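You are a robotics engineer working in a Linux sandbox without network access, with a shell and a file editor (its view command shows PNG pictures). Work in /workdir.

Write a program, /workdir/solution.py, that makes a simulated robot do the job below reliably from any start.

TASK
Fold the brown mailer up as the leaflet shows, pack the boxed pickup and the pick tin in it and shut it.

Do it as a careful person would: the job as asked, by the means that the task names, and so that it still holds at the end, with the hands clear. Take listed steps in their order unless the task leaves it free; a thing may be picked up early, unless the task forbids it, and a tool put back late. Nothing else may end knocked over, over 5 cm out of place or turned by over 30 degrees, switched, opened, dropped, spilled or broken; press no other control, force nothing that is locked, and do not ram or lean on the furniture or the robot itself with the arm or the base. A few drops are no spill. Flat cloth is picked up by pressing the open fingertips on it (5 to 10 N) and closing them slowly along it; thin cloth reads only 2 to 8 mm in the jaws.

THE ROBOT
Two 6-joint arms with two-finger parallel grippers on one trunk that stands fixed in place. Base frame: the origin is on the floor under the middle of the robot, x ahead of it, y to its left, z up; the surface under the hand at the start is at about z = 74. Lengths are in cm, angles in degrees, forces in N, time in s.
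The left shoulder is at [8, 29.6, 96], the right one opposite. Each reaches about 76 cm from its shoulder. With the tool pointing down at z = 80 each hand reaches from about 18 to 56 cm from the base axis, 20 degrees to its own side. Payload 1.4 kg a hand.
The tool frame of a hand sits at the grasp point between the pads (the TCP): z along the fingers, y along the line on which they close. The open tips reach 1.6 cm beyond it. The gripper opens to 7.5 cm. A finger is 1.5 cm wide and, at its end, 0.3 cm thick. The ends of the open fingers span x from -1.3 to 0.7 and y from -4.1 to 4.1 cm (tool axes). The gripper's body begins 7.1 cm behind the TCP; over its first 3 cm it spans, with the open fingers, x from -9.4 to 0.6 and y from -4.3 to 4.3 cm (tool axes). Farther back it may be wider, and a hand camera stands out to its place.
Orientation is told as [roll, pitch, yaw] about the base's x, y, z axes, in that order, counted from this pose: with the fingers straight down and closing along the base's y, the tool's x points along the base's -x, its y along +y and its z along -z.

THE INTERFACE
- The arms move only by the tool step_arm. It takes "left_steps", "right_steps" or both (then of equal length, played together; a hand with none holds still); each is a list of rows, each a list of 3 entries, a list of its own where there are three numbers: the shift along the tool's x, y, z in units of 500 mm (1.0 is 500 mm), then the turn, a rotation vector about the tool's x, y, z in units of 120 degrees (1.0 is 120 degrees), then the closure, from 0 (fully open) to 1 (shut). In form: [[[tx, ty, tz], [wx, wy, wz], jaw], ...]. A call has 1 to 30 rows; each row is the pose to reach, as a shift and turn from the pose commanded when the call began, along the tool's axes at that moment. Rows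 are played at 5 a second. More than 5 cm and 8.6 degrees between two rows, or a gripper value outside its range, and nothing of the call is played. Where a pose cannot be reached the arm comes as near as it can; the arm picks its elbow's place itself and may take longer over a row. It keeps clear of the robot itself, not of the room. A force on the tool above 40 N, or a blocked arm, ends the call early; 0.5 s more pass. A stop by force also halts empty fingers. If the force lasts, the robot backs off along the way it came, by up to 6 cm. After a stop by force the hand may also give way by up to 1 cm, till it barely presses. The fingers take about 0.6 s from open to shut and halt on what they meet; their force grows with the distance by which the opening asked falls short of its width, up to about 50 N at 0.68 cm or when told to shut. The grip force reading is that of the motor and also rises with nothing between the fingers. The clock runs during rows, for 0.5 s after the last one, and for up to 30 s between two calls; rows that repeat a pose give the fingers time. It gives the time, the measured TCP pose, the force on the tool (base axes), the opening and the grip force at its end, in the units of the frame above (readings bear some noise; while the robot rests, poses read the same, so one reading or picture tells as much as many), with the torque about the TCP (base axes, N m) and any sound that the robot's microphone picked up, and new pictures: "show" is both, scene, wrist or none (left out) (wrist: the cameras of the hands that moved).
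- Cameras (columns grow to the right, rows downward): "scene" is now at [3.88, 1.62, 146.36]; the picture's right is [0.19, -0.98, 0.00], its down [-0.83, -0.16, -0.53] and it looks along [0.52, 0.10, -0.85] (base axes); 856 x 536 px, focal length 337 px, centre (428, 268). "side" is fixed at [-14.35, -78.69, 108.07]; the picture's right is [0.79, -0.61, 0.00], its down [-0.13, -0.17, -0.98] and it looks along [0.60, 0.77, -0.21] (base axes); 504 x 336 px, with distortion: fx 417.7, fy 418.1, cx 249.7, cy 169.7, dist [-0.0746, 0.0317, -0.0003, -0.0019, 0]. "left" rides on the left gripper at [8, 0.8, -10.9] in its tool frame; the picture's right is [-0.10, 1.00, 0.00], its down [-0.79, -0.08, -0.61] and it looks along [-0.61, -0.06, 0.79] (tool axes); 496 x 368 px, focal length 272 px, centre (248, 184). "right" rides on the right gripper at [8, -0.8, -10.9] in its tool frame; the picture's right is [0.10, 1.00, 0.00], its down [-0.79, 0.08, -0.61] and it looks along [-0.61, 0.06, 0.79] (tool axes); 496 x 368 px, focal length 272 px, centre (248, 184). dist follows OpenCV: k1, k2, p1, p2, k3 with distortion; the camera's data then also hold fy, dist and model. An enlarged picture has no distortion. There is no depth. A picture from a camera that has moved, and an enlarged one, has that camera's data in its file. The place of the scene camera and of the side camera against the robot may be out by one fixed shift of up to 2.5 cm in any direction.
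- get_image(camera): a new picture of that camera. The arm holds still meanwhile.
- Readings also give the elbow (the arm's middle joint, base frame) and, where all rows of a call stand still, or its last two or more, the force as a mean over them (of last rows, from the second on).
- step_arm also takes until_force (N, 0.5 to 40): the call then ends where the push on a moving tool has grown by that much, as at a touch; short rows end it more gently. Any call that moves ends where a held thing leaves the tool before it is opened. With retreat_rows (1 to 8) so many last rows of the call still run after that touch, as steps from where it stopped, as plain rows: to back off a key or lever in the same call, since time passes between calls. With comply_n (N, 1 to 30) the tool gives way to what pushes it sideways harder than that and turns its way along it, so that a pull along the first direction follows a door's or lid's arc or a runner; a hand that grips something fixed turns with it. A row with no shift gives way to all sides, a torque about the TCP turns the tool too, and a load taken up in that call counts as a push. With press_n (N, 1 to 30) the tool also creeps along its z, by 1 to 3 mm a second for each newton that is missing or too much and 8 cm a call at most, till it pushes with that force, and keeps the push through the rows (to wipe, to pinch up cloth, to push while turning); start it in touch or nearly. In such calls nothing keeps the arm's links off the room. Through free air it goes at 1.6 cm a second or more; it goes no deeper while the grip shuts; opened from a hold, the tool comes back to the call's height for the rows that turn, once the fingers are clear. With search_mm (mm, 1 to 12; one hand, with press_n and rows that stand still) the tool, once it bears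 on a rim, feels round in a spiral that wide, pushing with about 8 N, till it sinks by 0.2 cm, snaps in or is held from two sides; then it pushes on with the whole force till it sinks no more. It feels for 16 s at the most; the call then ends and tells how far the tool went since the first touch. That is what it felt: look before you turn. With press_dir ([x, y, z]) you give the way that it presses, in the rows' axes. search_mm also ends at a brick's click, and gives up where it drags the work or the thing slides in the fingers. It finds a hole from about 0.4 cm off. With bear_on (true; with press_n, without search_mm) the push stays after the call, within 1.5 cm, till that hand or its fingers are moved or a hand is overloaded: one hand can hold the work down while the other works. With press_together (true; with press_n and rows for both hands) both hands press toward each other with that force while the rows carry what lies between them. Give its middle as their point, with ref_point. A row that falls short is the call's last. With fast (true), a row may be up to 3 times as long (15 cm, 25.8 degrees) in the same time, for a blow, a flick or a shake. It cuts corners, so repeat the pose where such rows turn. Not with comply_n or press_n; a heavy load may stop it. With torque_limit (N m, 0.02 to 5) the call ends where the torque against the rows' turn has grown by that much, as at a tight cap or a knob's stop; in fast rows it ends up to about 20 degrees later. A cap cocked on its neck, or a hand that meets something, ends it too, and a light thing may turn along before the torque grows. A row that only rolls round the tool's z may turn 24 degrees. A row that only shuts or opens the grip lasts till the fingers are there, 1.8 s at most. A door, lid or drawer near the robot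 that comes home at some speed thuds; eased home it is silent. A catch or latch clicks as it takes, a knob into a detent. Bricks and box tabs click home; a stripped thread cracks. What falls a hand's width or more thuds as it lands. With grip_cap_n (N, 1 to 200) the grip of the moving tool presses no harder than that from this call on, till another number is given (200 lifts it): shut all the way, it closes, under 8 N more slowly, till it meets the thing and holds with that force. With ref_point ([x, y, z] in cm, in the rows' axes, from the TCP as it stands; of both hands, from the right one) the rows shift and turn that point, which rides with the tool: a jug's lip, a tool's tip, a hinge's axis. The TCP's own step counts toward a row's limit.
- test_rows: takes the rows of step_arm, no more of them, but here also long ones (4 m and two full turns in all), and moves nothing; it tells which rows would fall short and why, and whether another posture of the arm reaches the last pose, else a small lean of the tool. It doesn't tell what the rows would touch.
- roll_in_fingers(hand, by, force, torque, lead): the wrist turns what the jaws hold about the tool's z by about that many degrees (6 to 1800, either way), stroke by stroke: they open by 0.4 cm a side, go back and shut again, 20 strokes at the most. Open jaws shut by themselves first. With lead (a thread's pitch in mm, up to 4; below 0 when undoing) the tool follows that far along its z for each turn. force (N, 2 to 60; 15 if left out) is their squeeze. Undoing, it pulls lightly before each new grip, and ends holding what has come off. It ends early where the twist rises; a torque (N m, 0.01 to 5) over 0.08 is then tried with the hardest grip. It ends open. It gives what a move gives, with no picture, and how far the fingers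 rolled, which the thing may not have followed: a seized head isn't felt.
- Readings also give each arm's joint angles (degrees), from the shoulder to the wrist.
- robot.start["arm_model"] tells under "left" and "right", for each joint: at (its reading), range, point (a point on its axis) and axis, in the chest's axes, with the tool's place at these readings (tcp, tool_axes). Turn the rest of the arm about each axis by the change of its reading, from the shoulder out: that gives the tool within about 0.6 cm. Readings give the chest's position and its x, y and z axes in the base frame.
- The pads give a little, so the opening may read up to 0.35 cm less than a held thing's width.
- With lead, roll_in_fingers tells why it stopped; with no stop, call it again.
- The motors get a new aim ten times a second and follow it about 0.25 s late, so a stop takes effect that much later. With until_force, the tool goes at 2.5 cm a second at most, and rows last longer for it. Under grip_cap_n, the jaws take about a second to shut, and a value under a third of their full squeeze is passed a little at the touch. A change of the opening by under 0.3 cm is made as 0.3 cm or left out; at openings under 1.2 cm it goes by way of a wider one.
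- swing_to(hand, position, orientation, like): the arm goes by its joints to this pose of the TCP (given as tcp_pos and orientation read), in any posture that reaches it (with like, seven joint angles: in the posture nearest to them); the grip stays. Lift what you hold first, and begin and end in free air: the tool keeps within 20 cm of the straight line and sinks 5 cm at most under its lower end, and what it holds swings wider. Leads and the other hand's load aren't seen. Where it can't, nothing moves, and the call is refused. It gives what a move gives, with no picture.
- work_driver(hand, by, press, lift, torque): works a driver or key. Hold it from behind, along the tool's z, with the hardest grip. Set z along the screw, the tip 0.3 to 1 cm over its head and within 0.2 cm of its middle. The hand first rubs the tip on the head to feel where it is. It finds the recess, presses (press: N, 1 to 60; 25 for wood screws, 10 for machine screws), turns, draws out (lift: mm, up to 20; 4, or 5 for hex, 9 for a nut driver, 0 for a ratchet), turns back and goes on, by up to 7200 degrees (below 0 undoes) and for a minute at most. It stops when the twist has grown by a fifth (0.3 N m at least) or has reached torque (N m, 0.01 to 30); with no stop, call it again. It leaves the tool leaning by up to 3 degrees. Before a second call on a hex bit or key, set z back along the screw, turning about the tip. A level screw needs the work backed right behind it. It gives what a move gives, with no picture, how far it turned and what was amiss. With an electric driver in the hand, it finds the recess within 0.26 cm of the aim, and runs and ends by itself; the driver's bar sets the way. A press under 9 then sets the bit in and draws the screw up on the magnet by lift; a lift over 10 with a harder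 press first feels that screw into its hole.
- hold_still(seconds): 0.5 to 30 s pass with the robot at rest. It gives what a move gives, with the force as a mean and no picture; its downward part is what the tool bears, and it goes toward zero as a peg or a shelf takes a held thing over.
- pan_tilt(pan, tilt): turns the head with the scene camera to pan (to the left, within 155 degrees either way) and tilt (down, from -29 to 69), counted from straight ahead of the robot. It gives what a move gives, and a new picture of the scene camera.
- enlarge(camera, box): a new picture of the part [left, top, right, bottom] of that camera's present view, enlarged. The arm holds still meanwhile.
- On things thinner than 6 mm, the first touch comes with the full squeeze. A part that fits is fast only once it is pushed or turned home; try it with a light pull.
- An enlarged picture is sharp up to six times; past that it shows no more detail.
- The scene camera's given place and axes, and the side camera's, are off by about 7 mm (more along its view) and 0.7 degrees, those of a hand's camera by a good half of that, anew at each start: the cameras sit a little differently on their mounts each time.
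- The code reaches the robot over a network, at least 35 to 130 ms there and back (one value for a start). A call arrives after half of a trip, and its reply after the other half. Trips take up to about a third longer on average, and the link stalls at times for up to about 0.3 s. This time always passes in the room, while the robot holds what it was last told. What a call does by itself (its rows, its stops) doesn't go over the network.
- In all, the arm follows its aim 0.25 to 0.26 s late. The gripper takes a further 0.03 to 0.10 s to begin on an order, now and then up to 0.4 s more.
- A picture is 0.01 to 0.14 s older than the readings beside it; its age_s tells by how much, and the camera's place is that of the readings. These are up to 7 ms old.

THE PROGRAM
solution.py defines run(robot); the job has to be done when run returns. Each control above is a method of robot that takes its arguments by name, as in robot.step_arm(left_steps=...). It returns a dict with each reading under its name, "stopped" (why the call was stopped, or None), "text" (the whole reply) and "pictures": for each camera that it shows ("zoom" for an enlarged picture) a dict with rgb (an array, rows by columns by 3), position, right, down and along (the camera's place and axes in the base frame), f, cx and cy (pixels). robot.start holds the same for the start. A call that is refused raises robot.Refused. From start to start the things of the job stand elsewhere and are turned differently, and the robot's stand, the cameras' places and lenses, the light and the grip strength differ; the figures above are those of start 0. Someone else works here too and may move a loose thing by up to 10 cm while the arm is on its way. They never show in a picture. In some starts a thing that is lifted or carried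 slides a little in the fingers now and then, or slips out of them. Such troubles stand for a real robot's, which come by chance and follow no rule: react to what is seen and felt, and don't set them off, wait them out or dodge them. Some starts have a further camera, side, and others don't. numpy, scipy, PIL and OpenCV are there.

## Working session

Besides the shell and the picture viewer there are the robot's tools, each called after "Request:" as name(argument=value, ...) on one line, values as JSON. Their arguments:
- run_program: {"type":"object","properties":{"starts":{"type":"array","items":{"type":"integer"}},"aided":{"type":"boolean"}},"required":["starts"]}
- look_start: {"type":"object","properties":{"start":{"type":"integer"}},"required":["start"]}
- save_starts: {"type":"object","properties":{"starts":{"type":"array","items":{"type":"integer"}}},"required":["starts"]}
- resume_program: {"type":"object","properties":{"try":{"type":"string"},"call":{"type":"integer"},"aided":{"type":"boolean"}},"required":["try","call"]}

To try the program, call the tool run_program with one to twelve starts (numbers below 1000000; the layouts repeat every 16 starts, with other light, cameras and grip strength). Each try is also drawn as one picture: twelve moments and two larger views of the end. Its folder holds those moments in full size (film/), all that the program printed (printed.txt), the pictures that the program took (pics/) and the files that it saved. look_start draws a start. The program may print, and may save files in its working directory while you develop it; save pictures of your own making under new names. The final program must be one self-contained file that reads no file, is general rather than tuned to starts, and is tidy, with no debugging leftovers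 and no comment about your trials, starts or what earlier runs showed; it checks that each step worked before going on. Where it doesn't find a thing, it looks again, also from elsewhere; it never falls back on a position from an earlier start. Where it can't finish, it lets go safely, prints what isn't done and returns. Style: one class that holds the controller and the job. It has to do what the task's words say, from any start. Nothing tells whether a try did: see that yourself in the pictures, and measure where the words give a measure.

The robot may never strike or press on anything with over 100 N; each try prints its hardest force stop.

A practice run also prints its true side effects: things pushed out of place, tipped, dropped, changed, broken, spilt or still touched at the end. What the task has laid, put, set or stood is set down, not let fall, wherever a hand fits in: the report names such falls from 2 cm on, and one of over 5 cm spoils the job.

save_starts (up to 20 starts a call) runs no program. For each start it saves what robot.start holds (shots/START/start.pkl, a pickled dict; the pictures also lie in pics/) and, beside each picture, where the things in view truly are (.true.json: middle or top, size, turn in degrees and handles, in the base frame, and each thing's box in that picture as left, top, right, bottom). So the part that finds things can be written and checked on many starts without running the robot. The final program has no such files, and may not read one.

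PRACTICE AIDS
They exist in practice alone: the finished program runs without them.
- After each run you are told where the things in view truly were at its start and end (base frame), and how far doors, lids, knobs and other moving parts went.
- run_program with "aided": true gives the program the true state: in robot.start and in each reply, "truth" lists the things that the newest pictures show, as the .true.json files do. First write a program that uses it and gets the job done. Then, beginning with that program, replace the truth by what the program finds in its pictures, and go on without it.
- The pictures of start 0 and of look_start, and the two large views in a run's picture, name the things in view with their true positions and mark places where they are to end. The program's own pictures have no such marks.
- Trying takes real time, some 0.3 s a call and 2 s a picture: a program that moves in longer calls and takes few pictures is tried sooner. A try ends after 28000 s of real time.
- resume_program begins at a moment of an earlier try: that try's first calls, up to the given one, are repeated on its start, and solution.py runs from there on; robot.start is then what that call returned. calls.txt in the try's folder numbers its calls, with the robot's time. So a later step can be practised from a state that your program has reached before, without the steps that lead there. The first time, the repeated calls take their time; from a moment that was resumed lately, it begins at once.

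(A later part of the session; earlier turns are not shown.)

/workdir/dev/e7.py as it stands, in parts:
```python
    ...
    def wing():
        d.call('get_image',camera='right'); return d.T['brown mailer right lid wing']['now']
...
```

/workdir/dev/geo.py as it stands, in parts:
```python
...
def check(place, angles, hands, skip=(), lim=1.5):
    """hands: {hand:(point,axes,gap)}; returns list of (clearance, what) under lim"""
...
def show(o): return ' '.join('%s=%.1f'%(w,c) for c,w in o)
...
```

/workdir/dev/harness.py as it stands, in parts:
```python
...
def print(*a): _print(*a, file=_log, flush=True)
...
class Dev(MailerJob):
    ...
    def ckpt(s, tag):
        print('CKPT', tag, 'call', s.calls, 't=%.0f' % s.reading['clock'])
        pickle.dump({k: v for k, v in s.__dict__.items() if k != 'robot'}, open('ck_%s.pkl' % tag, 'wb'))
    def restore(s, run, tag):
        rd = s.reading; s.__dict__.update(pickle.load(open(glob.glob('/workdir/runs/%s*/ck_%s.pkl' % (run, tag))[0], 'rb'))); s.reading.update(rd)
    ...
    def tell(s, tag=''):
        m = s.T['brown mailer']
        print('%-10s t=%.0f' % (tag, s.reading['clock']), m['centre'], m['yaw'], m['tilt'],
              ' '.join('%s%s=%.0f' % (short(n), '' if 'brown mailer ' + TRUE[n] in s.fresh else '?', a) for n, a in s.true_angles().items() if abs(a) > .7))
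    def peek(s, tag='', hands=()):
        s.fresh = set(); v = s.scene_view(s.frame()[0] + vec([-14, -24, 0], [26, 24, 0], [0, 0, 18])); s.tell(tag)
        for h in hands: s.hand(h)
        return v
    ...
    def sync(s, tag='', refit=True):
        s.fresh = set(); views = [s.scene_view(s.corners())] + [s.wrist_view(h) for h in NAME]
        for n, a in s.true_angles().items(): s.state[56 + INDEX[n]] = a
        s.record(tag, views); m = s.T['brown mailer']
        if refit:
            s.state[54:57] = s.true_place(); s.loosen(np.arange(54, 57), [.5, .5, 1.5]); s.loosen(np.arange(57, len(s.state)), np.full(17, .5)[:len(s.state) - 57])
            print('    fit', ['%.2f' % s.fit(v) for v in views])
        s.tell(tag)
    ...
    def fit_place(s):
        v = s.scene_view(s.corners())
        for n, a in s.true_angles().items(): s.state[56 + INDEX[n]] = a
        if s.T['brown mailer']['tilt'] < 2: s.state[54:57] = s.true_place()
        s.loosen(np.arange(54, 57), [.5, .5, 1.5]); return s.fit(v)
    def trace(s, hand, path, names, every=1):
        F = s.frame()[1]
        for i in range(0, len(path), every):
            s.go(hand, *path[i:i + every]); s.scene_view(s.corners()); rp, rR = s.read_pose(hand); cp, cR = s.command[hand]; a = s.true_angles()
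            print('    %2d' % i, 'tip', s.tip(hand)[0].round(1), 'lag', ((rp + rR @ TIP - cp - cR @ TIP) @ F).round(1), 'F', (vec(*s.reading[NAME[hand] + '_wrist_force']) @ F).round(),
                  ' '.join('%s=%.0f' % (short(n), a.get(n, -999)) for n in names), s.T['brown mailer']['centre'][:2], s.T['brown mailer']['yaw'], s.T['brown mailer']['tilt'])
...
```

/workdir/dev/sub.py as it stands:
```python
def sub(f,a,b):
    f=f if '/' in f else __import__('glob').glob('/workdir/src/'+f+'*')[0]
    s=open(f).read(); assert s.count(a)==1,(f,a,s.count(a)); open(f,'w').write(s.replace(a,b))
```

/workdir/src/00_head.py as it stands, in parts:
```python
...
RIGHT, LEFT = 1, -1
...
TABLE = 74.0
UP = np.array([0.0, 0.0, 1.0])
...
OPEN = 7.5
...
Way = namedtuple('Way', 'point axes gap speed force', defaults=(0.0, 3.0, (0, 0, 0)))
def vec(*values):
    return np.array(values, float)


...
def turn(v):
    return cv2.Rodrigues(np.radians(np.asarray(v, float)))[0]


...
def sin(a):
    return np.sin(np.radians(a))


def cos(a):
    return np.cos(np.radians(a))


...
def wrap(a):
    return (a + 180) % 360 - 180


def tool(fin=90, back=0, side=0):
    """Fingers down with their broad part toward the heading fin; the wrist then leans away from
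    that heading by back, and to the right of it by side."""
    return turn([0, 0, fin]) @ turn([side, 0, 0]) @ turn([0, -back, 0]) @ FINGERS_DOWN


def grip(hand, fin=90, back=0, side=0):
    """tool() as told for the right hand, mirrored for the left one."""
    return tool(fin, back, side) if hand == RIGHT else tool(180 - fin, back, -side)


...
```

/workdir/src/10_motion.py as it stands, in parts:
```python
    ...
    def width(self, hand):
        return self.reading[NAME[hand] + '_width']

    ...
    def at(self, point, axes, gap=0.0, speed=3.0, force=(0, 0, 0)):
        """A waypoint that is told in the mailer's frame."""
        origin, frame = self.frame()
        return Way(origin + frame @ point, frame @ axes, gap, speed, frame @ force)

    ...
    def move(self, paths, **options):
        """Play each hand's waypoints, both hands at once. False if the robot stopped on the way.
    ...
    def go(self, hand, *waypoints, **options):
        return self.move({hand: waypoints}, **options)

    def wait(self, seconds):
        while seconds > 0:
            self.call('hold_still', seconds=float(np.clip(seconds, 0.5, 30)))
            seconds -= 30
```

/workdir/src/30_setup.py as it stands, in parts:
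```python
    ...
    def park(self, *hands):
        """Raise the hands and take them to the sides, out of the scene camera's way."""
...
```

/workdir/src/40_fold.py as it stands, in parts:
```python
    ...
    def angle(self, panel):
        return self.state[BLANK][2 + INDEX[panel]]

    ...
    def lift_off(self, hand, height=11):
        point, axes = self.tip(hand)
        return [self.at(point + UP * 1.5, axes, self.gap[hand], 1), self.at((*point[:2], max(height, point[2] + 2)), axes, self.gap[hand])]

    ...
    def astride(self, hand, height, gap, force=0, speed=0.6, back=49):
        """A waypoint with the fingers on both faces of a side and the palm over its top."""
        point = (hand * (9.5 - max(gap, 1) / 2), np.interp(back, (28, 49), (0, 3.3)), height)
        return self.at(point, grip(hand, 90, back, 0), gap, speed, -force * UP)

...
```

```bash
cd /workdir && cat > src/60_close.py <<'E'

    # ------------------------------------------------------------------ shutting

    def on_lid(self, point, axes, gap=0.0, speed=3.0, force=(0, 0, 0), lid=None):
        """A waypoint that rides with the lid, told as if the lid stood upright."""
        tipped = turn([self.angle('back') - 90 + (self.angle('lid') if lid is None else lid), 0, 0])
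        return self.at(HINGE + tipped @ (point - HINGE), tipped @ axes, gap, speed, tipped @ force)

    def by_lid_side(self, hand, aside, gap, speed=2.0):
        """A waypoint with the fingers on both faces of the upright lid and its flat wing."""
        return self.on_lid(vec(hand * aside, 5.64, 10.3), grip(hand, 180, 65, 0), gap, speed, lid=0)

    def behind_tuck(self, hand, angle, radius=4.8, push=0.0, speed=1.0):
        along, onward = vec(0, -sin(angle), cos(angle)), vec(0, -cos(angle), -sin(angle))
        axes = grip(hand, 180, 40, np.interp(angle, (60, 170), (-5, -35)))
        return self.on_lid(vec(3 * hand, 5.64, 18.04) + radius * along - 0.5 * onward, axes, 0, speed, push * onward, 0)

    def behind_wing(self, hand, angle, radius=4.6, push=0.0, speed=1.0):
        along, onward = vec(hand * cos(angle), -sin(angle), 0), vec(-hand * sin(angle), -cos(angle), 0)
        axes = grip(hand, 90, np.interp(angle, (20, 75, 150), (5, 28, 50)), 62)
        return self.on_lid(vec(8.2 * hand, 5.64, 12.1) + radius * along - 0.6 * onward, axes, 0, speed, push * onward, 0)

    def by_front_wall(self, hand, height, gap, speed=2.0, ahead=0.0, force=0.0):
        return self.at((3.5 * hand, -5.64 + ahead, height), grip(hand, 180, 30, 0), gap, speed, -force * UP)
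E
python3 - <<'E'
import sys; sys.path.insert(0,'/workdir/dev')
from sub import sub
sub('00',"CARD = 0.3\n","CARD = 0.3\nHINGE = np.array([0.0, 5.64, 7.05])  # the lid's, when the walls stand\n")
E
cat > dev/e32.py <<'E'
def run(robot):
    d=Dev(robot); d.restore('056','side2'); h=LEFT
    d.go(h,d.astride(h,11,3,0,4.5),d.astride(h,3.3,3,0,2))
    for z,g,F in ((2.7,1.5,8),(2.4,1.3,20)): d.go(h,*[d.astride(h,z,g,F)]*2); d.peek('press',(h,))
    d.go(h,d.astride(h,3.3,2.5,0,1.5),d.astride(h,11,2.5,0,2)); d.park(); d.fit_place()
    for h,name,X,Y,z in ((RIGHT,'pick tin',3.2,-1.5,.55),(LEFT,'boxed pickup',-3.2,0,1.2)):
        t=d.T[name]; c=vec(*t['centre'][:2],TABLE+z)
        fin=0 if h==RIGHT else wrap(t['yaw']+45+90)%180-90-45
        A=tool(fin,30); B=grip(h,90,30,0)
        d.go(h,Way(c+10*UP,A,OPEN,4.5),Way(c,A,OPEN,2)); d.go(h,*[Way(c,A,0)]*3,grip_cap_n=15); print('w',d.width(h))
        d.carrying=True; d.go(h,Way(c+9*UP,A,0,2)); d.go(h,d.at((X,Y-.5,z+9),B,0,3)); d.peek('over',(h,))
        d.go(h,d.at((X,Y,z+2),B,0,1.5),d.at((X,Y,z+.3),B,0,.5)); d.peek('down',(h,)); d.carrying=False
        g=d.width(h)+.8; d.go(h,*[d.at((X,Y,z+.3),B,g)]*3,d.at((X,Y-1,12),B,g,1.5)); d.park(h); d.sync(name); print(d.T[name])
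    d.ckpt('packed')
    h=RIGHT
    d.go(-h,d.by_lid_side(-h,18,4,4.5),d.by_lid_side(-h,7.3,4)); d.go(-h,*[d.by_lid_side(-h,7.3,0)]*2,grip_cap_n=25); d.peek('pinched',(-h,))
    w=d.behind_tuck(h,-22,speed=2); d.go(h,w._replace(point=w.point+vec(0,-10*h,3),speed=4.5),w)
    d.trace(h,[d.behind_tuck(h,a,push=1+a/40) for a in range(5,171,15)],['tuck','lid'],3); d.wait(10)
    d.go(h,*[d.behind_tuck(h,a) for a in (150,130,110,90,75)]); d.peek('rest')
    w=d.behind_tuck(h,75,speed=3); d.go(h,w._replace(point=w.point+vec(0,-10*h,3)))
    d.go(-h,*[d.by_lid_side(-h,7.3,3)]*3,d.by_lid_side(-h,18,3)); d.park(); d.sync('tuck'); d.ckpt('tuck')
    for h in (RIGHT,LEFT):
        d.go(-h,d.by_front_wall(-h,12,3,4.5,-3),d.by_front_wall(-h,8.3,3),d.by_front_wall(-h,4.8,3)); d.go(-h,*[d.by_front_wall(-h,4.8,0)]*2,grip_cap_n=25); d.go(-h,d.by_front_wall(-h,4.8,0,force=8)); d.peek('held',(-h,))
        w=d.behind_wing(h,-22,8,speed=3); d.go(h,w._replace(point=w.point+vec(0,-3*h,3),speed=4.5),w,d.behind_wing(h,-22))
        d.trace(h,[d.behind_wing(h,a,push=1+a/60) for a in range(5,171,15)],[('wing',h),'tuck','lid'],3); d.wait(10)
        d.go(h,*[d.behind_wing(h,a) for a in (150,130,110,90,70)])
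        w=d.behind_wing(h,70,speed=3); d.go(h,w._replace(point=w.point+vec(0,-8*h,3))); d.peek('rest')
        d.go(-h,*[d.by_front_wall(-h,4.8,3)]*3,d.by_front_wall(-h,8.3,3),d.by_front_wall(-h,12,3,3,-3)); d.park(); d.sync('wing')
    d.ckpt('wings')
E
dev/mk e32
```

```text
(no output)
```

Request:
resume_program(try="056_start13", call=260, aided=true)

```text
start 13: the program ran to its end; ended at 481 s after 5 calls; force stops 1, the hardest at 42 N; side effects: spares box left inner is still touched; picture: runs/057_start13/film.png
truly, at the start (base frame, cm): brown mailer middle [35.2, -3.3, 74.1], turned -79.0 degrees; boxed pickup middle [46.8, 24.4, 75.3], turned -12.0 degrees; brown mailer inside top [35.6, -3.2, 74.3], turned -79.0 degrees; pick tin middle [36.5, -35.6, 74.8], turned 139.0 degrees; brown mailer left outer wall middle [32.9, 9.3, 74.1], turned to -0.0 degrees (shut 90.0, open 0.0); brown mailer left wall top middle [32.2, 13.0, 74.1], turned to 0.0 degrees (shut 90.0, open 0.0); brown mailer left front ear middle [24.3, 6.4, 74.1], turned to -0.0 degrees (shut 90.0, open 0.0); brown mailer left inner wall middle [31.5, 16.6, 74.1], turned to 0.0 degrees (shut 90.0, open 0.0); brown mailer left back ear middle [41.9, 9.6, 74.1], turned to 0.0 degrees (shut 90.0, open 0.0); brown mailer front wall middle [26.3, -5.0, 74.1], turned to 0.0 degrees (shut 90.0, open 0.0); brown mailer back wall middle [44.2, -1.6, 74.1], turned to -0.0 degrees (shut 90.0, open 0.0); brown mailer right wall top middle [38.3, -19.6, 74.1], turned to 0.0 degrees (shut 90.0, open 0.0); brown mailer right inner wall middle [38.9, -23.3, 74.1], turned to 0.0 degrees (shut 90.0, open 0.0); brown mailer right front ear middle [28.5, -16.3, 74.1],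 turned to -0.0 degrees (shut 90.0, open 0.0); brown mailer right outer wall middle [37.6, -15.9, 74.1], turned to -0.0 degrees (shut 90.0, open 0.0); brown mailer left lid wing middle [51.0, 10.6, 74.1], turned to 0.0 degrees (shut 90.0, open 0.0)
truly, at the end (base frame, cm): brown mailer middle [40.3, -0.5, 74.1], turned -90.0 degrees; boxed pickup middle [40.0, 43.9, 75.3], turned -11.0 degrees; brown mailer inside top [40.7, -0.5, 74.3], turned -90.0 degrees; pick tin middle [36.5, -35.6, 74.8], turned 139.0 degrees; brown mailer left wall top middle [40.4, 8.5, 81.1], turned to 80.0 degrees (shut 90.0, open 0.0); brown mailer left back ear middle [43.5, 8.4, 77.5], turned to 89.5 degrees (shut 90.0, open 0.0); brown mailer left inner wall middle [40.4, 8.1, 77.8], turned to 99.3 degrees (shut 90.0, open 0.0); brown mailer left outer wall middle [40.4, 8.8, 77.6], turned to 89.7 degrees (shut 90.0, open 0.0); brown mailer left lid wing middle [46.3, 10.2, 86.5], turned to -0.9 degrees (shut 90.0, open 0.0); brown mailer left front ear middle [37.3, 8.5, 77.4], turned to 89.5 degrees (shut 90.0, open 0.0); brown mailer back wall middle [46.0, -0.6, 77.6], turned to 89.9 degrees (shut 90.0, open 0.0); brown mailer lid middle [46.1, -0.6, 86.5], turned to -1.4 degrees (shut 90.0, open 0.0); brown mailer front wall middle [34.7, -0.5, 77.6], turned to 90.6 degrees (shut 90.0, open 0.0); brown mailer tuck flap middle [46.4, -0.6, 95.1], turned to -1.2 degrees (shut 90.0, open 0.0); brown mailer right wall top middle [40.3, -9.6, 81.1], turned to 89.4 degrees (shut 90.0, open 0.0); brown mailer right inner wall middle [40.3, -9.2, 77.7], turned to 90.0 degrees (shut 90.0, open 0.0)
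truly, parts that move: brown mailer left outer wall turns from 90 (shut) to 0 (open) degrees: -0 at the start, -0 to 90.3 on the way, 89.7 at the end; brown mailer left wall top turns from 90 (shut) to 0 (open) degrees: 0 at the start, 0 to 97.7 on the way, 80 at the end; brown mailer left front ear turns from 90 (shut) to 0 (open) degrees: -0 at the start, -0 to 90.4 on the way, 89.5 at the end; brown mailer left inner wall turns from 90 (shut) to 0 (open) degrees: 0 at the start, 0 to 110.5 on the way, 99.3 at the end; brown mailer left back ear turns from 90 (shut) to 0 (open) degrees: 0 at the start, 0 to 90 on the way, 89.5 at the end; brown mailer front wall turns from 90 (shut) to 0 (open) degrees: 0 at the start, 0 to 90.7 on the way, 90.6 at the end; brown mailer back wall turns from 90 (shut) to 0 (open) degrees: -0 at the start, -0 to 89.9 on the way, 89.9 at the end; brown mailer right wall top turns from 90 (shut) to 0 (open) degrees: 0 at the start, 0 to 89.4 on the way, 89.4 at the end
```

```bash
cd /workdir && dev/l | sed -E 's/ [RL](fe|be|o|i)\??=[0-9]+//g'
```

```text
== runs/057_start13
press      t=479 [40.3, -0.5, 74.2] -90.0 0 front=91 back=90 lid=-2 tuck=-1 Rw?=9 Rt=89 Lw=-1 Lt=80
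     left tip [-8.    6.27  6.17] lag [1.63 4.68 4.92] rot [14.2 -4.6  4.2] F [-0.7 -9.5 28.3] w 1.41
STOP 264 stopped in row 6 (left hand): the force on the tool passed its limit at 42 N (the readings
abort      t=481 [40.3, -0.5, 74.1] -90.0 0 front=91 back=90 lid=-1 tuck=-1 Rw?=9 Rt=89 Lw=-1 Lt=80
     right tip [ 37.38 -10.39  19.05] lag [-0.29  0.27  0.03] rot [ 0.5  0.2 -0.3] F [ 1.1 -0.8 -0.3] w 0.0
     left tip [-7.93  6.78  6.75] lag [1.7  5.2  5.49] rot [16.4 -5.5  5.2] F [-0.1 -0.4  1.4] w 1.41
```

```bash
cd /workdir && python3 - <<'E'
import sys; sys.path.insert(0,'/workdir/dev')
from sub import sub
sub('/workdir/dev/e32.py',"d.go(h,d.astride(h,11,3,0,4.5),d.astride(h,3.3,3,0,2))","d.go(h,d.astride(h,11,1,0,4.5)._replace(gap=3),d.astride(h,3.3,1,0,2)._replace(gap=3))")
sub('/workdir/dev/e32.py',"d.go(h,d.astride(h,3.3,2.5,0,1.5),d.astride(h,11,2.5,0,2))","d.go(h,d.astride(h,3.3,1,0,1.5)._replace(gap=3),d.astride(h,11,1,0,2)._replace(gap=3))")
sub('/workdir/dev/e32.py',"((2.7,1.5,8),(2.4,1.3,20)): d.go(h,*[d.astride(h,z,g,F)]*2)","((2.7,1.5,8),(2.4,1.5,20)): d.go(h,*[d.astride(h,z,1,F)._replace(gap=g)]*2)")
E
dev/mk e32
```

```text
(no output)
```

Request:
resume_program(try="056_start13", call=260, aided=true)

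```text
start 13: the program ran to its end; ended at 641 s after 97 calls; force stops 0; side effects: none; picture: runs/058_start13/film.png
truly, at the start (base frame, cm): brown mailer middle [35.2, -3.3, 74.1], turned -79.0 degrees; boxed pickup middle [46.8, 24.4, 75.3], turned -12.0 degrees; brown mailer inside top [35.6, -3.2, 74.3], turned -79.0 degrees; pick tin middle [36.5, -35.6, 74.8], turned 139.0 degrees; brown mailer left outer wall middle [32.9, 9.3, 74.1], turned to -0.0 degrees (shut 90.0, open 0.0); brown mailer left wall top middle [32.2, 13.0, 74.1], turned to 0.0 degrees (shut 90.0, open 0.0); brown mailer left front ear middle [24.3, 6.4, 74.1], turned to -0.0 degrees (shut 90.0, open 0.0); brown mailer left inner wall middle [31.5, 16.6, 74.1], turned to 0.0 degrees (shut 90.0, open 0.0); brown mailer left back ear middle [41.9, 9.6, 74.1], turned to 0.0 degrees (shut 90.0, open 0.0); brown mailer front wall middle [26.3, -5.0, 74.1], turned to 0.0 degrees (shut 90.0, open 0.0); brown mailer back wall middle [44.2, -1.6, 74.1], turned to -0.0 degrees (shut 90.0, open 0.0); brown mailer right wall top middle [38.3, -19.6, 74.1], turned to 0.0 degrees (shut 90.0, open 0.0); brown mailer right inner wall middle [38.9, -23.3, 74.1], turned to 0.0 degrees (shut 90.0, open 0.0); brown mailer right front ear middle [28.5, -16.3, 74.1], turned to -0.0 degrees (shut 90.0, open 0.0); brown mailer right outer wall middle [37.6, -15.9, 74.1], turned to -0.0 degrees (shut 90.0, open 0.0); brown mailer left lid wing middle [51.0, 10.6, 74.1], turned to 0.0 degrees (shut 90.0, open 0.0)
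truly, at the end (base frame, cm): brown mailer middle [35.1, -11.3, 74.1], turned -99.0 degrees; boxed pickup middle [38.1, 4.2, 75.3], turned 4.0 degrees; brown mailer inside top [35.4, -11.4, 74.3], turned -99.0 degrees; pick tin middle [33.3, -14.4, 75.1], turned 130.0 degrees; brown mailer right lid wing middle [37.2, -19.6, 86.6], turned to 98.1 degrees (shut 90.0, open 0.0); brown mailer right wall top middle [33.6, -20.2, 81.1], turned to 89.3 degrees (shut 90.0, open 0.0); brown mailer right outer wall middle [33.6, -20.5, 77.6], turned to 89.6 degrees (shut 90.0, open 0.0); brown mailer right inner wall middle [33.7, -19.8, 77.7], turned to 90.1 degrees (shut 90.0, open 0.0); brown mailer right front ear middle [30.5, -19.7, 77.5], turned to 89.5 degrees (shut 90.0, open 0.0); brown mailer tuck flap middle [39.2, -12.0, 94.4], turned to 42.5 degrees (shut 90.0, open 0.0); brown mailer lid middle [41.0, -12.3, 86.5], turned to -1.4 degrees (shut 90.0, open 0.0); brown mailer back wall middle [40.7, -12.2, 77.6], turned to 89.1 degrees (shut 90.0, open 0.0); brown mailer front wall middle [29.5, -10.4, 77.6], turned to 89.7 degrees (shut 90.0, open 0.0); brown mailer left lid wing middle [39.7, -4.0, 86.6], turned to 95.7 degrees (shut 90.0, open 0.0); brown mailer left wall top middle [36.5, -2.4, 81.0], turned to 90.9 degrees (shut 90.0, open 0.0); brown mailer left inner wall middle [36.4, -2.8, 77.6], turned to 88.5 degrees (shut 90.0, open 0.0)
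truly, parts that move: brown mailer left outer wall turns from 90 (shut) to 0 (open) degrees: -0 at the start, -0 to 90.4 on the way, 89.6 at the end; brown mailer left wall top turns from 90 (shut) to 0 (open) degrees: 0 at the start, 0 to 90.9 on the way, 90.9 at the end; brown mailer left front ear turns from 90 (shut) to 0 (open) degrees: -0 at the start, -0 to 89.5 on the way, 89.5 at the end; brown mailer left inner wall turns from 90 (shut) to 0 (open) degrees: 0 at the start, 0 to 99.4 on the way, 88.5 at the end; brown mailer left back ear turns from 90 (shut) to 0 (open) degrees: 0 at the start, 0 to 89.5 on the way, 89.5 at the end; brown mailer front wall turns from 90 (shut) to 0 (open) degrees: 0 at the start, 0 to 90.9 on the way, 89.7 at the end; brown mailer back wall turns from 90 (shut) to 0 (open) degrees: -0 at the start, -0 to 91.1 on the way, 89.1 at the end; brown mailer right wall top turns from 90 (shut) to 0 (open) degrees: 0 at the start, 0 to 89.4 on the way, 89.3 at the end
```

```bash
cd /workdir && dev/l | sed -E 's/ [RL](fe|be|o|i)\??=[0-9]+//g'
```

```text
== runs/058_start13
press      t=479 [37.8, 0.4, 74.1] -84.0 0 front=91 back=90 lid=-2 tuck=-1 Rw?=9 Rt=89 Lw=-1 Lt=81
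     left tip [-9.37  2.48  2.07] lag [0.49 0.84 0.86] rot [ 2.3 -1.3  0.3] F [ 0.1 -1.8 11.2] w 1.41
press      t=481 [37.8, 0.4, 74.1] -84.0 0 front=91 back=90 lid=-2 tuck=-1 Rw?=9 Rt=89 Lw=-1 Lt=90
     left tip [-9.68  1.99  1.31] lag [1.62 3.02 2.33] rot [ 7.9 -3.8  1.5] F [-1.7 -2.  25.1] w 1.41
w 5.22
over       t=496 [37.5, 0.9, 74.1] -85.0 0 front=91 back=90 lid=-2 tuck=-1 Rw=9 Rt=89 Lw?=-1 Lt=91
     right tip [ 3.03 -1.99  9.45] lag [-0.17  0.01 -0.1 ] rot [-0.2  0.4  0.3] F [ 2.3 -2.2 -0.4] w 5.22
down       t=498 [37.3, 0.8, 74.1] -85.0 0 front=90 back=90 lid=-2 tuck?=-1 Rw=9 Rt=89 Lw=-1 Lt=91
     right tip [ 3.1  -1.48  1.07] lag [-0.1   0.02  0.21] rot [-0.   0.5 -0.2] F [ 2.  -1.3  1.5] w 5.22
    fit ['0.84', '0.87', '0.83']
pick tin   t=504 [37.3, 0.8, 74.1] -85.0 0 front?=90 back?=90 lid?=-2 tuck=-1 Rw=9 Rt=89 Lw=-1 Lt=91
{'name': 'pick tin', 'centre': [36.7, -2.3, 75.1], 'size': [5.4, 5.4, 1.7], 'yaw': 143.0, 'tilt': 0, 'foot_top_z': [74.3, 76.0]}
w 4.99
over       t=515 [35.0, -11.3, 74.2] -94.0 0 front=90 back=90 lid=-2 tuck=-1 Rw=9 Rt=89 Lt=91
     left tip [-3.43 -0.76  9.97] lag [-0.23 -0.27 -0.23] rot [-0.7 -0.  -0.4] F [-3.  -2.3 -0.5] w 4.99
down       t=517 [35.2, -11.3, 74.1] -96.0 0 front=90 back=90 lid=-2 tuck?=-1 Rw=9 Rt=89 Lw=-1 Lt=91
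     left tip [-3.36 -0.21  1.48] lag [-0.16 -0.22 -0.01] rot [-0.7  0.2 -0.1] F [-0.8 -0.6  0.1] w 4.99
    fit ['0.81', '0.52', '0.60']
boxed pickup t=522 [35.3, -11.3, 74.1] -96.0 0 front=90 back=90 lid=-2 tuck=-1 Rw=9 Rt=89 Lw=-1 Lt=91
{'name': 'boxed pickup', 'centre': [38.1, 4.2, 75.3], 'size': [9.0, 5.0, 2.7], 'yaw': 4.0, 'tilt': 0, 'foot_top_z': [74.0, 76.7]}
CKPT packed call 292 t=522
pinched    t=531 [35.4, -11.3, 74.1] -96.0 0 front=90 back=90 tuck=-1 Rw=9 Rt=89 Lt=91
     left tip [-7.35  5.64 10.44] lag [-0.05  0.02  0.15] rot [-0.1 -0.1 -0.2] F [-0.5  0.2  1.3] w 0.26
     0 tip [ 2.9  3.6 22.4] lag [-0.3  1.1  0.4] F [1. 4. 4.] tuck=13 lid=2 [34.8, -10.9] -101.0 0
     3 tip [ 2.7  2.7 20.2] lag [-0.8  2.4  1.3] F [2. 5. 9.] tuck=29 lid=2 [34.9, -10.8] -103.0 0
     6 tip [ 2.5  4.2 17.8] lag [-1.   2.7  2.3] F [ 3.  3. 11.] tuck=50 lid=2 [34.9, -10.7] -103.0 0
     9 tip [ 2.4  7.4 17.1] lag [-0.9  1.7  2.5] F [ 4. -5. 13.] tuck=74 lid=6 [35.2, -10.6] -99.0 6
rest       t=556 [33.6, -10.4, 74.2] -105.0 0 front=90 back=91 tuck=43 Rw=9 Rt=89 Lw=8 Lt=91
    fit ['0.86', '0.85', '0.62']
tuck       t=564 [34.8, -11.2, 74.1] -99.0 0 front=90 back=90 tuck=43 Rw=9 Rt=89 Lw=1 Lt=91
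CKPT tuck call 313 t=564
held       t=572 [34.8, -11.2, 74.2] -99.0 0 front=90 back=90 tuck?=43 Rw?=9 Rt=89 Lw=1 Lt=91
     left tip [-3.75 -5.7   4.61] lag [0.89 0.63 0.72] rot [ 1.3 -2.3 -0.2] F [ 0.4  1.7 11.6] w 0.29
     0 tip [12.3  3.5 11.9] lag [ 0.1  0.4 -0.3] F [2. 4. 0.] Rw=26 tuck=43 lid=4 [34.8, -11.2] -99.0 1
     3 tip [ 9.5  1.  12. ] lag [ 0.2  0.2 -0.2] F [ 3.  3. -2.] Rw=78 tuck=43 lid=4 [34.8, -11.2] -99.0 1
     6 tip [ 5.9  1.5 12.3] lag [ 0.  -0.2 -0.2] F [ 1.  1. -0.] Rw=124 tuck=43 lid=-1 [34.8, -11.2] -99.0 0
     9 tip [ 4.1  4.7 12.4] lag [-0.  -0.3 -0.4] F [ 1. -2. -1.] Rw=164 tuck=43 lid=-5 [34.9, -11.2] -99.0 0
rest       t=597 [34.9, -11.2, 74.2] -99.0 0 front=90 back=89 lid=-1 tuck?=43 Rw=98 Rt=89 Lw=1 Lt=91
    fit ['0.76', '0.77', '0.58']
wing       t=603 [34.9, -11.2, 74.1] -99.0 0 front=90 back=89 lid=-1 tuck=43 Rw=98 Rt=89 Lw=1 Lt=91
held       t=610 [35.0, -11.2, 74.2] -99.0 0 front=90 back=89 lid=-1 tuck=43 Rw=98 Rt=89 Lw?=1 Lt=91
     right tip [ 3.58 -5.77  4.73] lag [-0.87  0.42  0.45] rot [1.1 2.3 0.3] F [-0.1  0.3  6.5] w 0.29
     0 tip [-12.4   3.6  12. ] lag [-0.2  0.5 -0.2] F [-1.  5. -1.] Lw=26 tuck=43 lid=2 [35.0, -11.2] -98.0 0
     3 tip [-9.6  1.2 12. ] lag [-0.3  0.3 -0.3] F [-2.  3. -2.] Lw=74 tuck=43 lid=2 [35.0, -11.2] -98.0 0
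     6 tip [-6.   1.5 12.5] lag [-0.2 -0.2 -0.2] F [-2. -2. -0.] Lw=120 tuck=42 lid=-1 [35.0, -11.2] -99.0 0
     9 tip [-4.2  4.9 12.5] lag [-0.1 -0.3 -0.3] F [-1. -3.  1.] Lw=160 tuck=42 lid=-6 [35.0, -11.3] -99.0 0
rest       t=636 [35.1, -11.3, 74.2] -99.0 0 front=90 back=89 lid=-1 tuck?=42 Rw=98 Rt=89 Lw=96 Lt=91
    fit ['0.79', '0.78', '0.58']
wing       t=641 [35.1, -11.3, 74.1] -99.0 0 front=90 back=89 lid=-1 tuck=42 Rw=98 Rt=89 Lw=96 Lt=91
CKPT wings call 357 t=641
```

```bash
cd /workdir && python3 - <<'E'
import sys; sys.path.insert(0,'/workdir/dev')
from sub import sub
sub('60',"""    def by_lid_side(self, hand, aside, gap, speed=2.0):""","""    def by_lid_side(self, hand, aside, gap, speed=2.0, force=(0, 0, 0)):""")
sub('60',"grip(hand, 180, 65, 0), gap, speed, lid=0)","grip(hand, 180, 65, 0), gap, speed, force, 0)")
sub('60',"radius=4.8, push=0.0","radius=5.2, push=0.0")
sub('60',"grip(hand, 180, 40, np.interp(angle, (60, 170), (-5, -35)))","grip(hand, 180, 52, np.interp(angle, (70, 170), (-3, -32)))")
sub('60',"vec(3 * hand, 5.64, 18.04)","vec(-2.5 * hand, 5.64, 18.04)")
E
cat > dev/g10.py <<'E'
exec(open('/workdir/dev/geo.py').read())
BOX={'front':90,'back':90}
for s in (1,-1): BOX.update({('front ear',s):90,('back ear',s):90,('outer',s):90,('top',s):90,('inner',s):90})
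for place in ((37.5,0,-90),(39,-8,-90)):
  for h in (1,):
    print(place,h,'tuck')
    hold=(vec(-7.2*h,5.64,10.5),grip(-h,180,65,0),0.3)
    for a in (-15,0,30,60,90,120,150,170):
        al,on=vec(0,-sin(a),cos(a)),vec(0,-cos(a),-sin(a))
        p=vec(-2.5*h,5.64,18.04)+5.2*al-.5*on; A=grip(h,180,52,np.interp(a,(70,170),(-3,-32)))
        print('  ',a,show(check(place,{**BOX,'tuck':max(a,0)},{h:(p,A,0),-h:hold},[(h,'tuck'),(-h,'lid'),(-h,('wing',-h))],4)))
E
python3 dev/g10.py | sed -E 's/L:[A-Za-z]+\/[a-z]+=[0-9.]+//g'
cat > dev/e33.py <<'E'
def run(robot):
    d=Dev(robot); d.restore('056','side2'); h=LEFT
    d.go(h,d.astride(h,11,1,0,4.5)._replace(gap=3),d.astride(h,3.3,1,0,2)._replace(gap=3))
    for z,g,F in ((2.7,1.5,8),(2.4,1.5,18)): d.go(h,*[d.astride(h,z,1,F)._replace(gap=g)]*2)
    d.go(h,d.astride(h,3.3,1,0,1.5)._replace(gap=3),d.astride(h,11,1,0,2)._replace(gap=3)); d.park(); d.fit_place(); d.tell('side')
    for h,name,X,Y,z,off in ((RIGHT,'pick tin',3.2,-.1,.55,0),(LEFT,'boxed pickup',-3.2,-.2,1.2,.5)):
        t=d.T[name]; c=vec(*t['centre'][:2],TABLE+z)
        fin=0 if h==RIGHT else wrap(t['yaw']+45+90)%180-90-45
        A=tool(fin,33); B=grip(h,90,33,0); c=c-off*vec(cos(fin),sin(fin),0)
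        d.go(h,Way(c+10*UP,A,OPEN,4.5),Way(c,A,OPEN,2)); d.go(h,*[Way(c,A,0)]*3,grip_cap_n=15); print('w',d.width(h))
        d.carrying=True; d.go(h,Way(c+9*UP,A,0,2),d.at((23*h,-2,z+9),B),d.at((X,-2,z+9),B),d.at((X,Y,z+8.5),B)); d.peek('over',(h,))
        d.go(h,d.at((X,Y,z+2),B,0,1.5),d.at((X,Y,z+.3),B,0,.5)); d.peek('down',(h,)); d.carrying=False
        g=d.width(h)+.8; d.go(h,*[d.at((X,Y,z+.3),B,g)]*3,d.at((X,Y,4),B,g,1.5),d.at((X,Y-2,12),B,g,2)); d.park(h); d.sync(name); print(d.T[name])
    d.ckpt('packed')
    h=RIGHT
    d.go(-h,d.by_lid_side(-h,18,4,4.5),d.by_lid_side(-h,7.1,4)); d.go(-h,*[d.by_lid_side(-h,7.1,0)]*2,grip_cap_n=40); d.peek('pinched',(-h,))
    w=d.behind_tuck(h,-18,speed=2); d.go(h,w._replace(point=w.point+vec(-3,-16*h,4),speed=4.5),w._replace(point=w.point+vec(0,0,3)),w)
    for a in range(5,171,15):
        F=2.5+a/40; on=vec(0,-cos(a),0)
        d.move({h:[d.behind_tuck(h,a,push=F)],-h:[d.by_lid_side(-h,7.1,0,force=-F*on)]})
        if a%30==20: d.peek('a%d'%a,(h,-h))
    d.wait(10)
    d.move({h:[d.behind_tuck(h,a) for a in (150,130,110,90,75)],-h:[d.by_lid_side(-h,7.1,0)]}); d.peek('rest')
    w=d.behind_tuck(h,75,speed=3); d.go(h,w._replace(point=w.point+vec(0,-10*h,3)))
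    d.go(-h,*[d.by_lid_side(-h,7.1,3)]*3,d.by_lid_side(-h,18,3)); d.park(); d.sync('tuck'); d.ckpt('tuck')
E
dev/mk e33
```

```text
(37.5, 0, -90) 1 tuck
   -15       R:tuck/camera=3.3 
   0    R:tuck/camera=3.0    
   30    R:tuck/camera=3.0    
   60    R:tuck/camera=2.9    
   90    R:tuck/camera=2.8     R:Rw/camera=3.9
   120   R:Rw/camera=2.4 R:tuck/camera=2.6      R:lid/camera=3.8
   150   R:Rw/camera=0.7 R:lid/body=2.3 R:tuck/body=2.3     
   170 R:Rw/camera=-0.8   R:lid/tip=0.7 R:tuck/body=1.3      hands:tip/tip=3.8
(39, -8, -90) 1 tuck
   -15       R:tuck/camera=3.3 
   0    R:tuck/camera=3.0    
   30    R:tuck/camera=3.0    
   60    R:tuck/camera=2.9    
   90    R:tuck/camera=2.8     R:Rw/camera=3.9
   120   R:Rw/camera=2.4 R:tuck/camera=2.6      R:lid/camera=3.8
   150   R:Rw/camera=0.7 R:lid/body=2.3 R:tuck/body=2.3     
   170 R:Rw/camera=-0.8   R:lid/tip=0.7 R:tuck/body=1.3      hands:tip/tip=3.8
```

Request:
resume_program(try="056_start13", call=260, aided=true)

```text
start 13: the program ran to its end; ended at 568 s after 59 calls; force stops 0; side effects: none; picture: runs/059_start13/film.png
truly, at the start (base frame, cm): brown mailer middle [35.2, -3.3, 74.1], turned -79.0 degrees; boxed pickup middle [46.8, 24.4, 75.3], turned -12.0 degrees; brown mailer inside top [35.6, -3.2, 74.3], turned -79.0 degrees; pick tin middle [36.5, -35.6, 74.8], turned 139.0 degrees; brown mailer left outer wall middle [32.9, 9.3, 74.1], turned to -0.0 degrees (shut 90.0, open 0.0); brown mailer left wall top middle [32.2, 13.0, 74.1], turned to 0.0 degrees (shut 90.0, open 0.0); brown mailer left front ear middle [24.3, 6.4, 74.1], turned to -0.0 degrees (shut 90.0, open 0.0); brown mailer left inner wall middle [31.5, 16.6, 74.1], turned to 0.0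 degrees (shut 90.0, open 0.0); brown mailer left back ear middle [41.9, 9.6, 74.1], turned to 0.0 degrees (shut 90.0, open 0.0); brown mailer front wall middle [26.3, -5.0, 74.1], turned to 0.0 degrees (shut 90.0, open 0.0); brown mailer back wall middle [44.2, -1.6, 74.1], turned to -0.0 degrees (shut 90.0, open 0.0); brown mailer right wall top middle [38.3, -19.6, 74.1], turned to 0.0 degrees (shut 90.0, open 0.0); brown mailer right inner wall middle [38.9, -23.3, 74.1], turned to 0.0 degrees (shut 90.0, open 0.0); brown mailer right front ear middle [28.5, -16.3, 74.1], turned to -0.0 degrees (shut 90.0, open 0.0); brown mailer right outer wall middle [37.6, -15.9, 74.1], turned to -0.0 degrees (shut 90.0, open 0.0); brown mailer left lid wing middle [51.0, 10.6, 74.1], turned to 0.0 degrees (shut 90.0, open 0.0)
truly, at the end (base frame, cm): brown mailer middle [38.6, 0.3, 74.1], turned -83.0 degrees; boxed pickup middle [39.1, 3.7, 75.6], turned 7.0 degrees; brown mailer inside top [39.0, 0.3, 74.3], turned -83.0 degrees; pick tin middle [38.7, -2.9, 75.1], turned 145.0 degrees; brown mailer left lid wing middle [42.8, 11.6, 86.5], turned to -1.4 degrees (shut 90.0, open 0.0); brown mailer left wall top middle [37.5, 9.2, 81.0], turned to 90.8 degrees (shut 90.0, open 0.0); brown mailer right lid wing middle [45.0, -9.8, 86.5], turned to 8.9 degrees (shut 90.0, open 0.0); brown mailer left outer wall middle [37.5, 9.6, 77.6], turned to 89.6 degrees (shut 90.0, open 0.0); brown mailer right wall top middle [39.7, -8.7, 81.1], turned to 89.3 degrees (shut 90.0, open 0.0); brown mailer left front ear middle [34.4, 8.8, 77.4], turned to 89.5 degrees (shut 90.0, open 0.0); brown mailer left inner wall middle [37.6, 8.8, 77.6], turned to 88.6 degrees (shut 90.0,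 open 0.0); brown mailer right front ear middle [36.6, -9.0, 77.4], turned to 89.5 degrees (shut 90.0, open 0.0); brown mailer right outer wall middle [39.7, -9.0, 77.6], turned to 89.6 degrees (shut 90.0, open 0.0); brown mailer right inner wall middle [39.6, -8.3, 77.7], turned to 90.1 degrees (shut 90.0, open 0.0); brown mailer right back ear middle [42.7, -8.3, 77.4], turned to 89.5 degrees (shut 90.0, open 0.0); brown mailer tuck flap middle [41.1, 0.6, 91.2], turned to 104.2 degrees (shut 90.0, open 0.0)
truly, parts that move: brown mailer left outer wall turns from 90 (shut) to 0 (open) degrees: -0 at the start, -0 to 90.4 on the way, 89.6 at the end; brown mailer left wall top turns from 90 (shut) to 0 (open) degrees: 0 at the start, 0 to 90.8 on the way, 90.8 at the end; brown mailer left front ear turns from 90 (shut) to 0 (open) degrees: -0 at the start, -0 to 89.5 on the way, 89.5 at the end; brown mailer left inner wall turns from 90 (shut) to 0 (open) degrees: 0 at the start, 0 to 99.4 on the way, 88.6 at the end; brown mailer left back ear turns from 90 (shut) to 0 (open) degrees: 0 at the start, 0 to 0 on the way, 0 at the end; brown mailer front wall turns from 90 (shut) to 0 (open) degrees: 0 at the start, 0 to 90.6 on the way, 90.6 at the end; brown mailer back wall turns from 90 (shut) to 0 (open) degrees: -0 at the start, -0 to 91.1 on the way, 90.7 at the end; brown mailer right wall top turns from 90 (shut) to 0 (open) degrees: 0 at the start, 0 to 89.4 on the way, 89.3 at the end
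```

```bash
cd /workdir && dev/l | sed -E 's/ [RL](fe|be|o|i)\??=[0-9]+//g'
```

```text
== runs/059_start13
side       t=485 [37.7, 0.7, 74.1] -84.0 0 front=91 back=90 lid=-2 tuck=-1 Rw=9 Rt=89 Lw=-1 Lt=91
w 5.22
over       t=495 [37.7, 0.7, 74.1] -84.0 0 front=91 back=90 lid=-2 tuck=-1 Rw=9 Rt=89 Lw?=-1 Lt=91
     right tip [ 3.07 -0.29  8.95] lag [-0.13 -0.19 -0.1 ] rot [-0.2  0.   0. ] F [ 2.5 -2.9 -0.5] w 5.22
down       t=498 [37.7, 0.7, 74.1] -84.0 0 front=91 back=90 lid=-2 tuck?=-1 Rw=9 Rt=89 Lw=-1 Lt=91
     right tip [ 3.23 -0.15  0.91] lag [ 0.03 -0.05  0.07] rot [-0.2 -0.2 -0.1] F [0.7 0.  1.5] w 5.22
    fit ['0.84', '0.94', '0.85']
pick tin   t=503 [37.6, 0.7, 74.1] -84.0 0 front?=91 back?=90 lid=-2 tuck=-1 Rw=9 Rt=89 Lw=-1 Lt=91
{'name': 'pick tin', 'centre': [37.9, -2.4, 75.1], 'size': [5.4, 5.4, 1.7], 'yaw': 144.0, 'tilt': 0, 'foot_top_z': [74.3, 76.0]}
w 4.99
over       t=514 [37.6, 0.7, 74.1] -84.0 0 front=91 back=90 lid=-2 tuck=-1 Rw?=9 Rt=89 Lw=-1 Lt=91
     left tip [-3.42 -0.65  9.66] lag [-0.22 -0.46 -0.03] rot [-0.7  0.3 -0.2] F [-2.8 -1.7 -1.3] w 4.99
down       t=516 [37.8, 0.7, 74.1] -85.0 0 front=91 back=90 lid=-2 tuck?=-1 Rw=9 Rt=89 Lw=-1 Lt=91
     left tip [-3.46 -0.38  1.61] lag [-0.26 -0.18  0.11] rot [-0.6  0.4 -0.1] F [-0.4 -0.4  5.8] w 4.99
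    fit ['0.86', '0.91', '0.85']
boxed pickup t=521 [37.8, 0.7, 74.1] -85.0 0 front?=91 back?=90 lid?=-2 tuck=-1 Rw=9 Rt=89 Lw=-1 Lt=91
{'name': 'boxed pickup', 'centre': [38.5, 4.2, 75.6], 'size': [9.0, 5.0, 2.7], 'yaw': 5.0, 'tilt': 0, 'foot_top_z': [74.3, 77.0]}
CKPT packed call 288 t=521
pinched    t=528 [38.1, 0.6, 74.1] -86.0 0 front=91 back=90 lid=1 tuck=-1 Rw=9 Rt=89 Lw=1 Lt=91
     left tip [-7.15  5.71 10.46] lag [-0.05  0.09  0.16] rot [ 0.2 -0.1 -0.1] F [-0.8 -1.4  1.7] w 0.26
a20        t=536 [38.6, 0.6, 74.2] -88.0 0 front=91 back=90 lid=3 tuck=14 Rw=9 Rt=89 Lw=2 Lt=91
     right tip [-2.47  4.38 22.92] lag [-0.1   1.36  0.24] rot [4.  0.5 0.2] F [-0.   7.7  2.6] w 0.0
     left tip [-7.09  6.25 10.53] lag [ 0.1  -0.44  0.03] rot [-0.4 -0.5 -1. ] F [-1.1 -1.  -1.7] w 0.26
a50        t=538 [38.6, 0.6, 74.1] -88.0 0 front=91 back=91 lid=3 tuck=39 Rw=9 Rt=89 Lw=2 Lt=91
     right tip [-2.47  2.52 21.76] lag [-0.41  1.85  0.79] rot [5.5 1.7 0.3] F [-1.8  6.6  4.2] w 0.0
     left tip [-7.05  6.2  10.46] lag [ 0.12 -0.33 -0.01] rot [ 0.2 -0.3 -1.1] F [-1.3 -0.1 -1.1] w 0.26
a80        t=540 [38.6, 0.6, 74.1] -88.0 0 front=91 back=91 lid=3 tuck=82 Rw=9 Rt=89 Lw=2 Lt=91
     right tip [-2.36  0.36 18.98] lag [-0.58  0.59  0.68] rot [1.8 1.8 0.6] F [-0.9  2.7  2.6] w 0.0
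     left tip [-7.09  6.19 10.44] lag [0.03 0.28 0.07] rot [ 2.  -0.1 -0.8] F [0.6 0.1 0.3] w 0.26
a110       t=542 [38.5, 0.5, 74.1] -87.0 0 front=91 back=91 lid=2 tuck=113 Rw=9 Rt=89 Lw=2 Lt=91
     right tip [-2.04  0.39 16.06] lag [-0.43 -0.15  0.42] rot [-0.6  1.5  0.6] F [-0.5  0.4  2.5] w 0.0
     left tip [-7.    5.91 10.42] lag [0.04 0.98 0.19] rot [ 3.6  0.2 -0.2] F [0.7 2.  1.6] w 0.26
a140       t=544 [38.5, 0.5, 74.1] -85.0 0 front=91 back=91 tuck=142 Rw=9 Rt=89 Lt=91
     right tip [-2.01  2.41 14.23] lag [-0.37 -0.56  0.17] rot [-1.4  1.   0.7] F [0.2 0.2 3.1] w 0.0
     left tip [-7.02  5.61 10.42] lag [-0.04  1.74  0.3 ] rot [5.8 0.4 0.2] F [0.9 6.5 1. ] w 0.26
a170       t=546 [38.3, 0.2, 74.1] -82.0 0 front=91 back=91 lid=-2 tuck=172 Rw=9 Rt=89 Lw=-3 Lt=91
     right tip [-2.03  4.95 13.31] lag [-0.13 -1.42 -0.79] rot [-4.3  0.   1. ] F [ 2.2 -7.2  1.3] w 0.0
     left tip [-7.02  5.17 10.38] lag [-0.09  2.06  0.31] rot [5.9 0.5 0.8] F [-0.   5.1  2.1] w 0.26
rest       t=560 [38.6, 0.3, 74.2] -83.0 0 front=91 back=91 tuck=104 Rw=9 Rt=89 Lw=-2 Lt=91
    fit ['0.89', '0.95', '0.88']
tuck       t=568 [38.6, 0.3, 74.1] -83.0 0 front?=91 back?=91 tuck=104 Rw=9 Rt=89 Lw=-1 Lt=91
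CKPT tuck call 319 t=568
```

```bash
cd /workdir && cat >> src/60_close.py <<'E'

    def over_corner(self, hand, lid, along, gap, lean, force=1.5, speed=1.0):
        """A waypoint with the far fingertip on the lid, along from its hinge, and the near one before the tuck."""
        outward = vec(0, cos(lid), sin(lid))
        far = HINGE + (hand, 0, 0) + along * vec(0, -sin(lid), cos(lid)) + 0.3 * outward
        return self.at(far - gap / 2 * vec(0, cos(lean), -sin(lean)), grip(hand, 180, 20, lean), gap, speed, -force * outward)
E
cat > dev/e34.py <<'E'
def run(robot):
    d=Dev(robot); d.restore('059','tuck')
    for h in (RIGHT,LEFT):
        d.go(-h,d.by_front_wall(-h,12,3,4.5,-3),d.by_front_wall(-h,8.3,3),d.by_front_wall(-h,4.8,3)); d.go(-h,*[d.by_front_wall(-h,4.8,0)]*2,grip_cap_n=25); d.go(-h,d.by_front_wall(-h,4.8,0,force=6)); d.peek('held',(-h,))
        w=d.behind_wing(h,-22,8,speed=3); d.go(h,w._replace(point=w.point+vec(0,-3*h,3),speed=4.5),w,d.behind_wing(h,-22))
        d.trace(h,[d.behind_wing(h,a,push=1+a/60) for a in range(5,171,15)],[('wing',h),'tuck','lid'],12); d.wait(10)
        d.go(h,*[d.behind_wing(h,a) for a in (150,130,110,90,70)])
        w=d.behind_wing(h,70,speed=3); d.go(h,w._replace(point=w.point+vec(0,-8*h,3)))
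        d.go(-h,*[d.by_front_wall(-h,4.8,3)]*3,d.by_front_wall(-h,8.3,3),d.by_front_wall(-h,12,3,3,-3)); d.park(); d.sync('wing')
    d.ckpt('wings'); h=RIGHT
    w=d.over_corner(h,-8,10,7.5,3,0,2); d.go(h,w._replace(point=w.point+vec(0,-14*h,6),speed=4.5),w._replace(point=w.point+4*UP,speed=4),w,grip_cap_n=20)
    P=[(10,10,7.5,3),(20,10,7.5,3),(30,9.5,7.5,3),(38,8,7.5,2),(40,5.5,7.5,0),(46,5.5,5.2,2),(52,5.5,5.1,-3),(58,5.5,5.1,-8),(66,5.5,5.1,-14),(68,5.5,7.5,0),(76,7.5,7.5,0),(84,9.5,7.5,0),(90,9.5,7.5,0,5),(90,9.5,7.5,0,12),(90,9.5,7.5,0,20)]
    d.trace(h,[d.over_corner(h,*p) for p in P],['lid','tuck',('wing',1),('wing',-1)]); d.wait(10)
    d.go(h,d.over_corner(h,85,9.5,7.5,0,0)); d.go(h,*d.lift_off(h,20)); d.park(); d.sync('shut'); d.wait(20); d.peek('later'); d.ckpt('shut')
E
dev/mk e34
```

```text
(no output)
```

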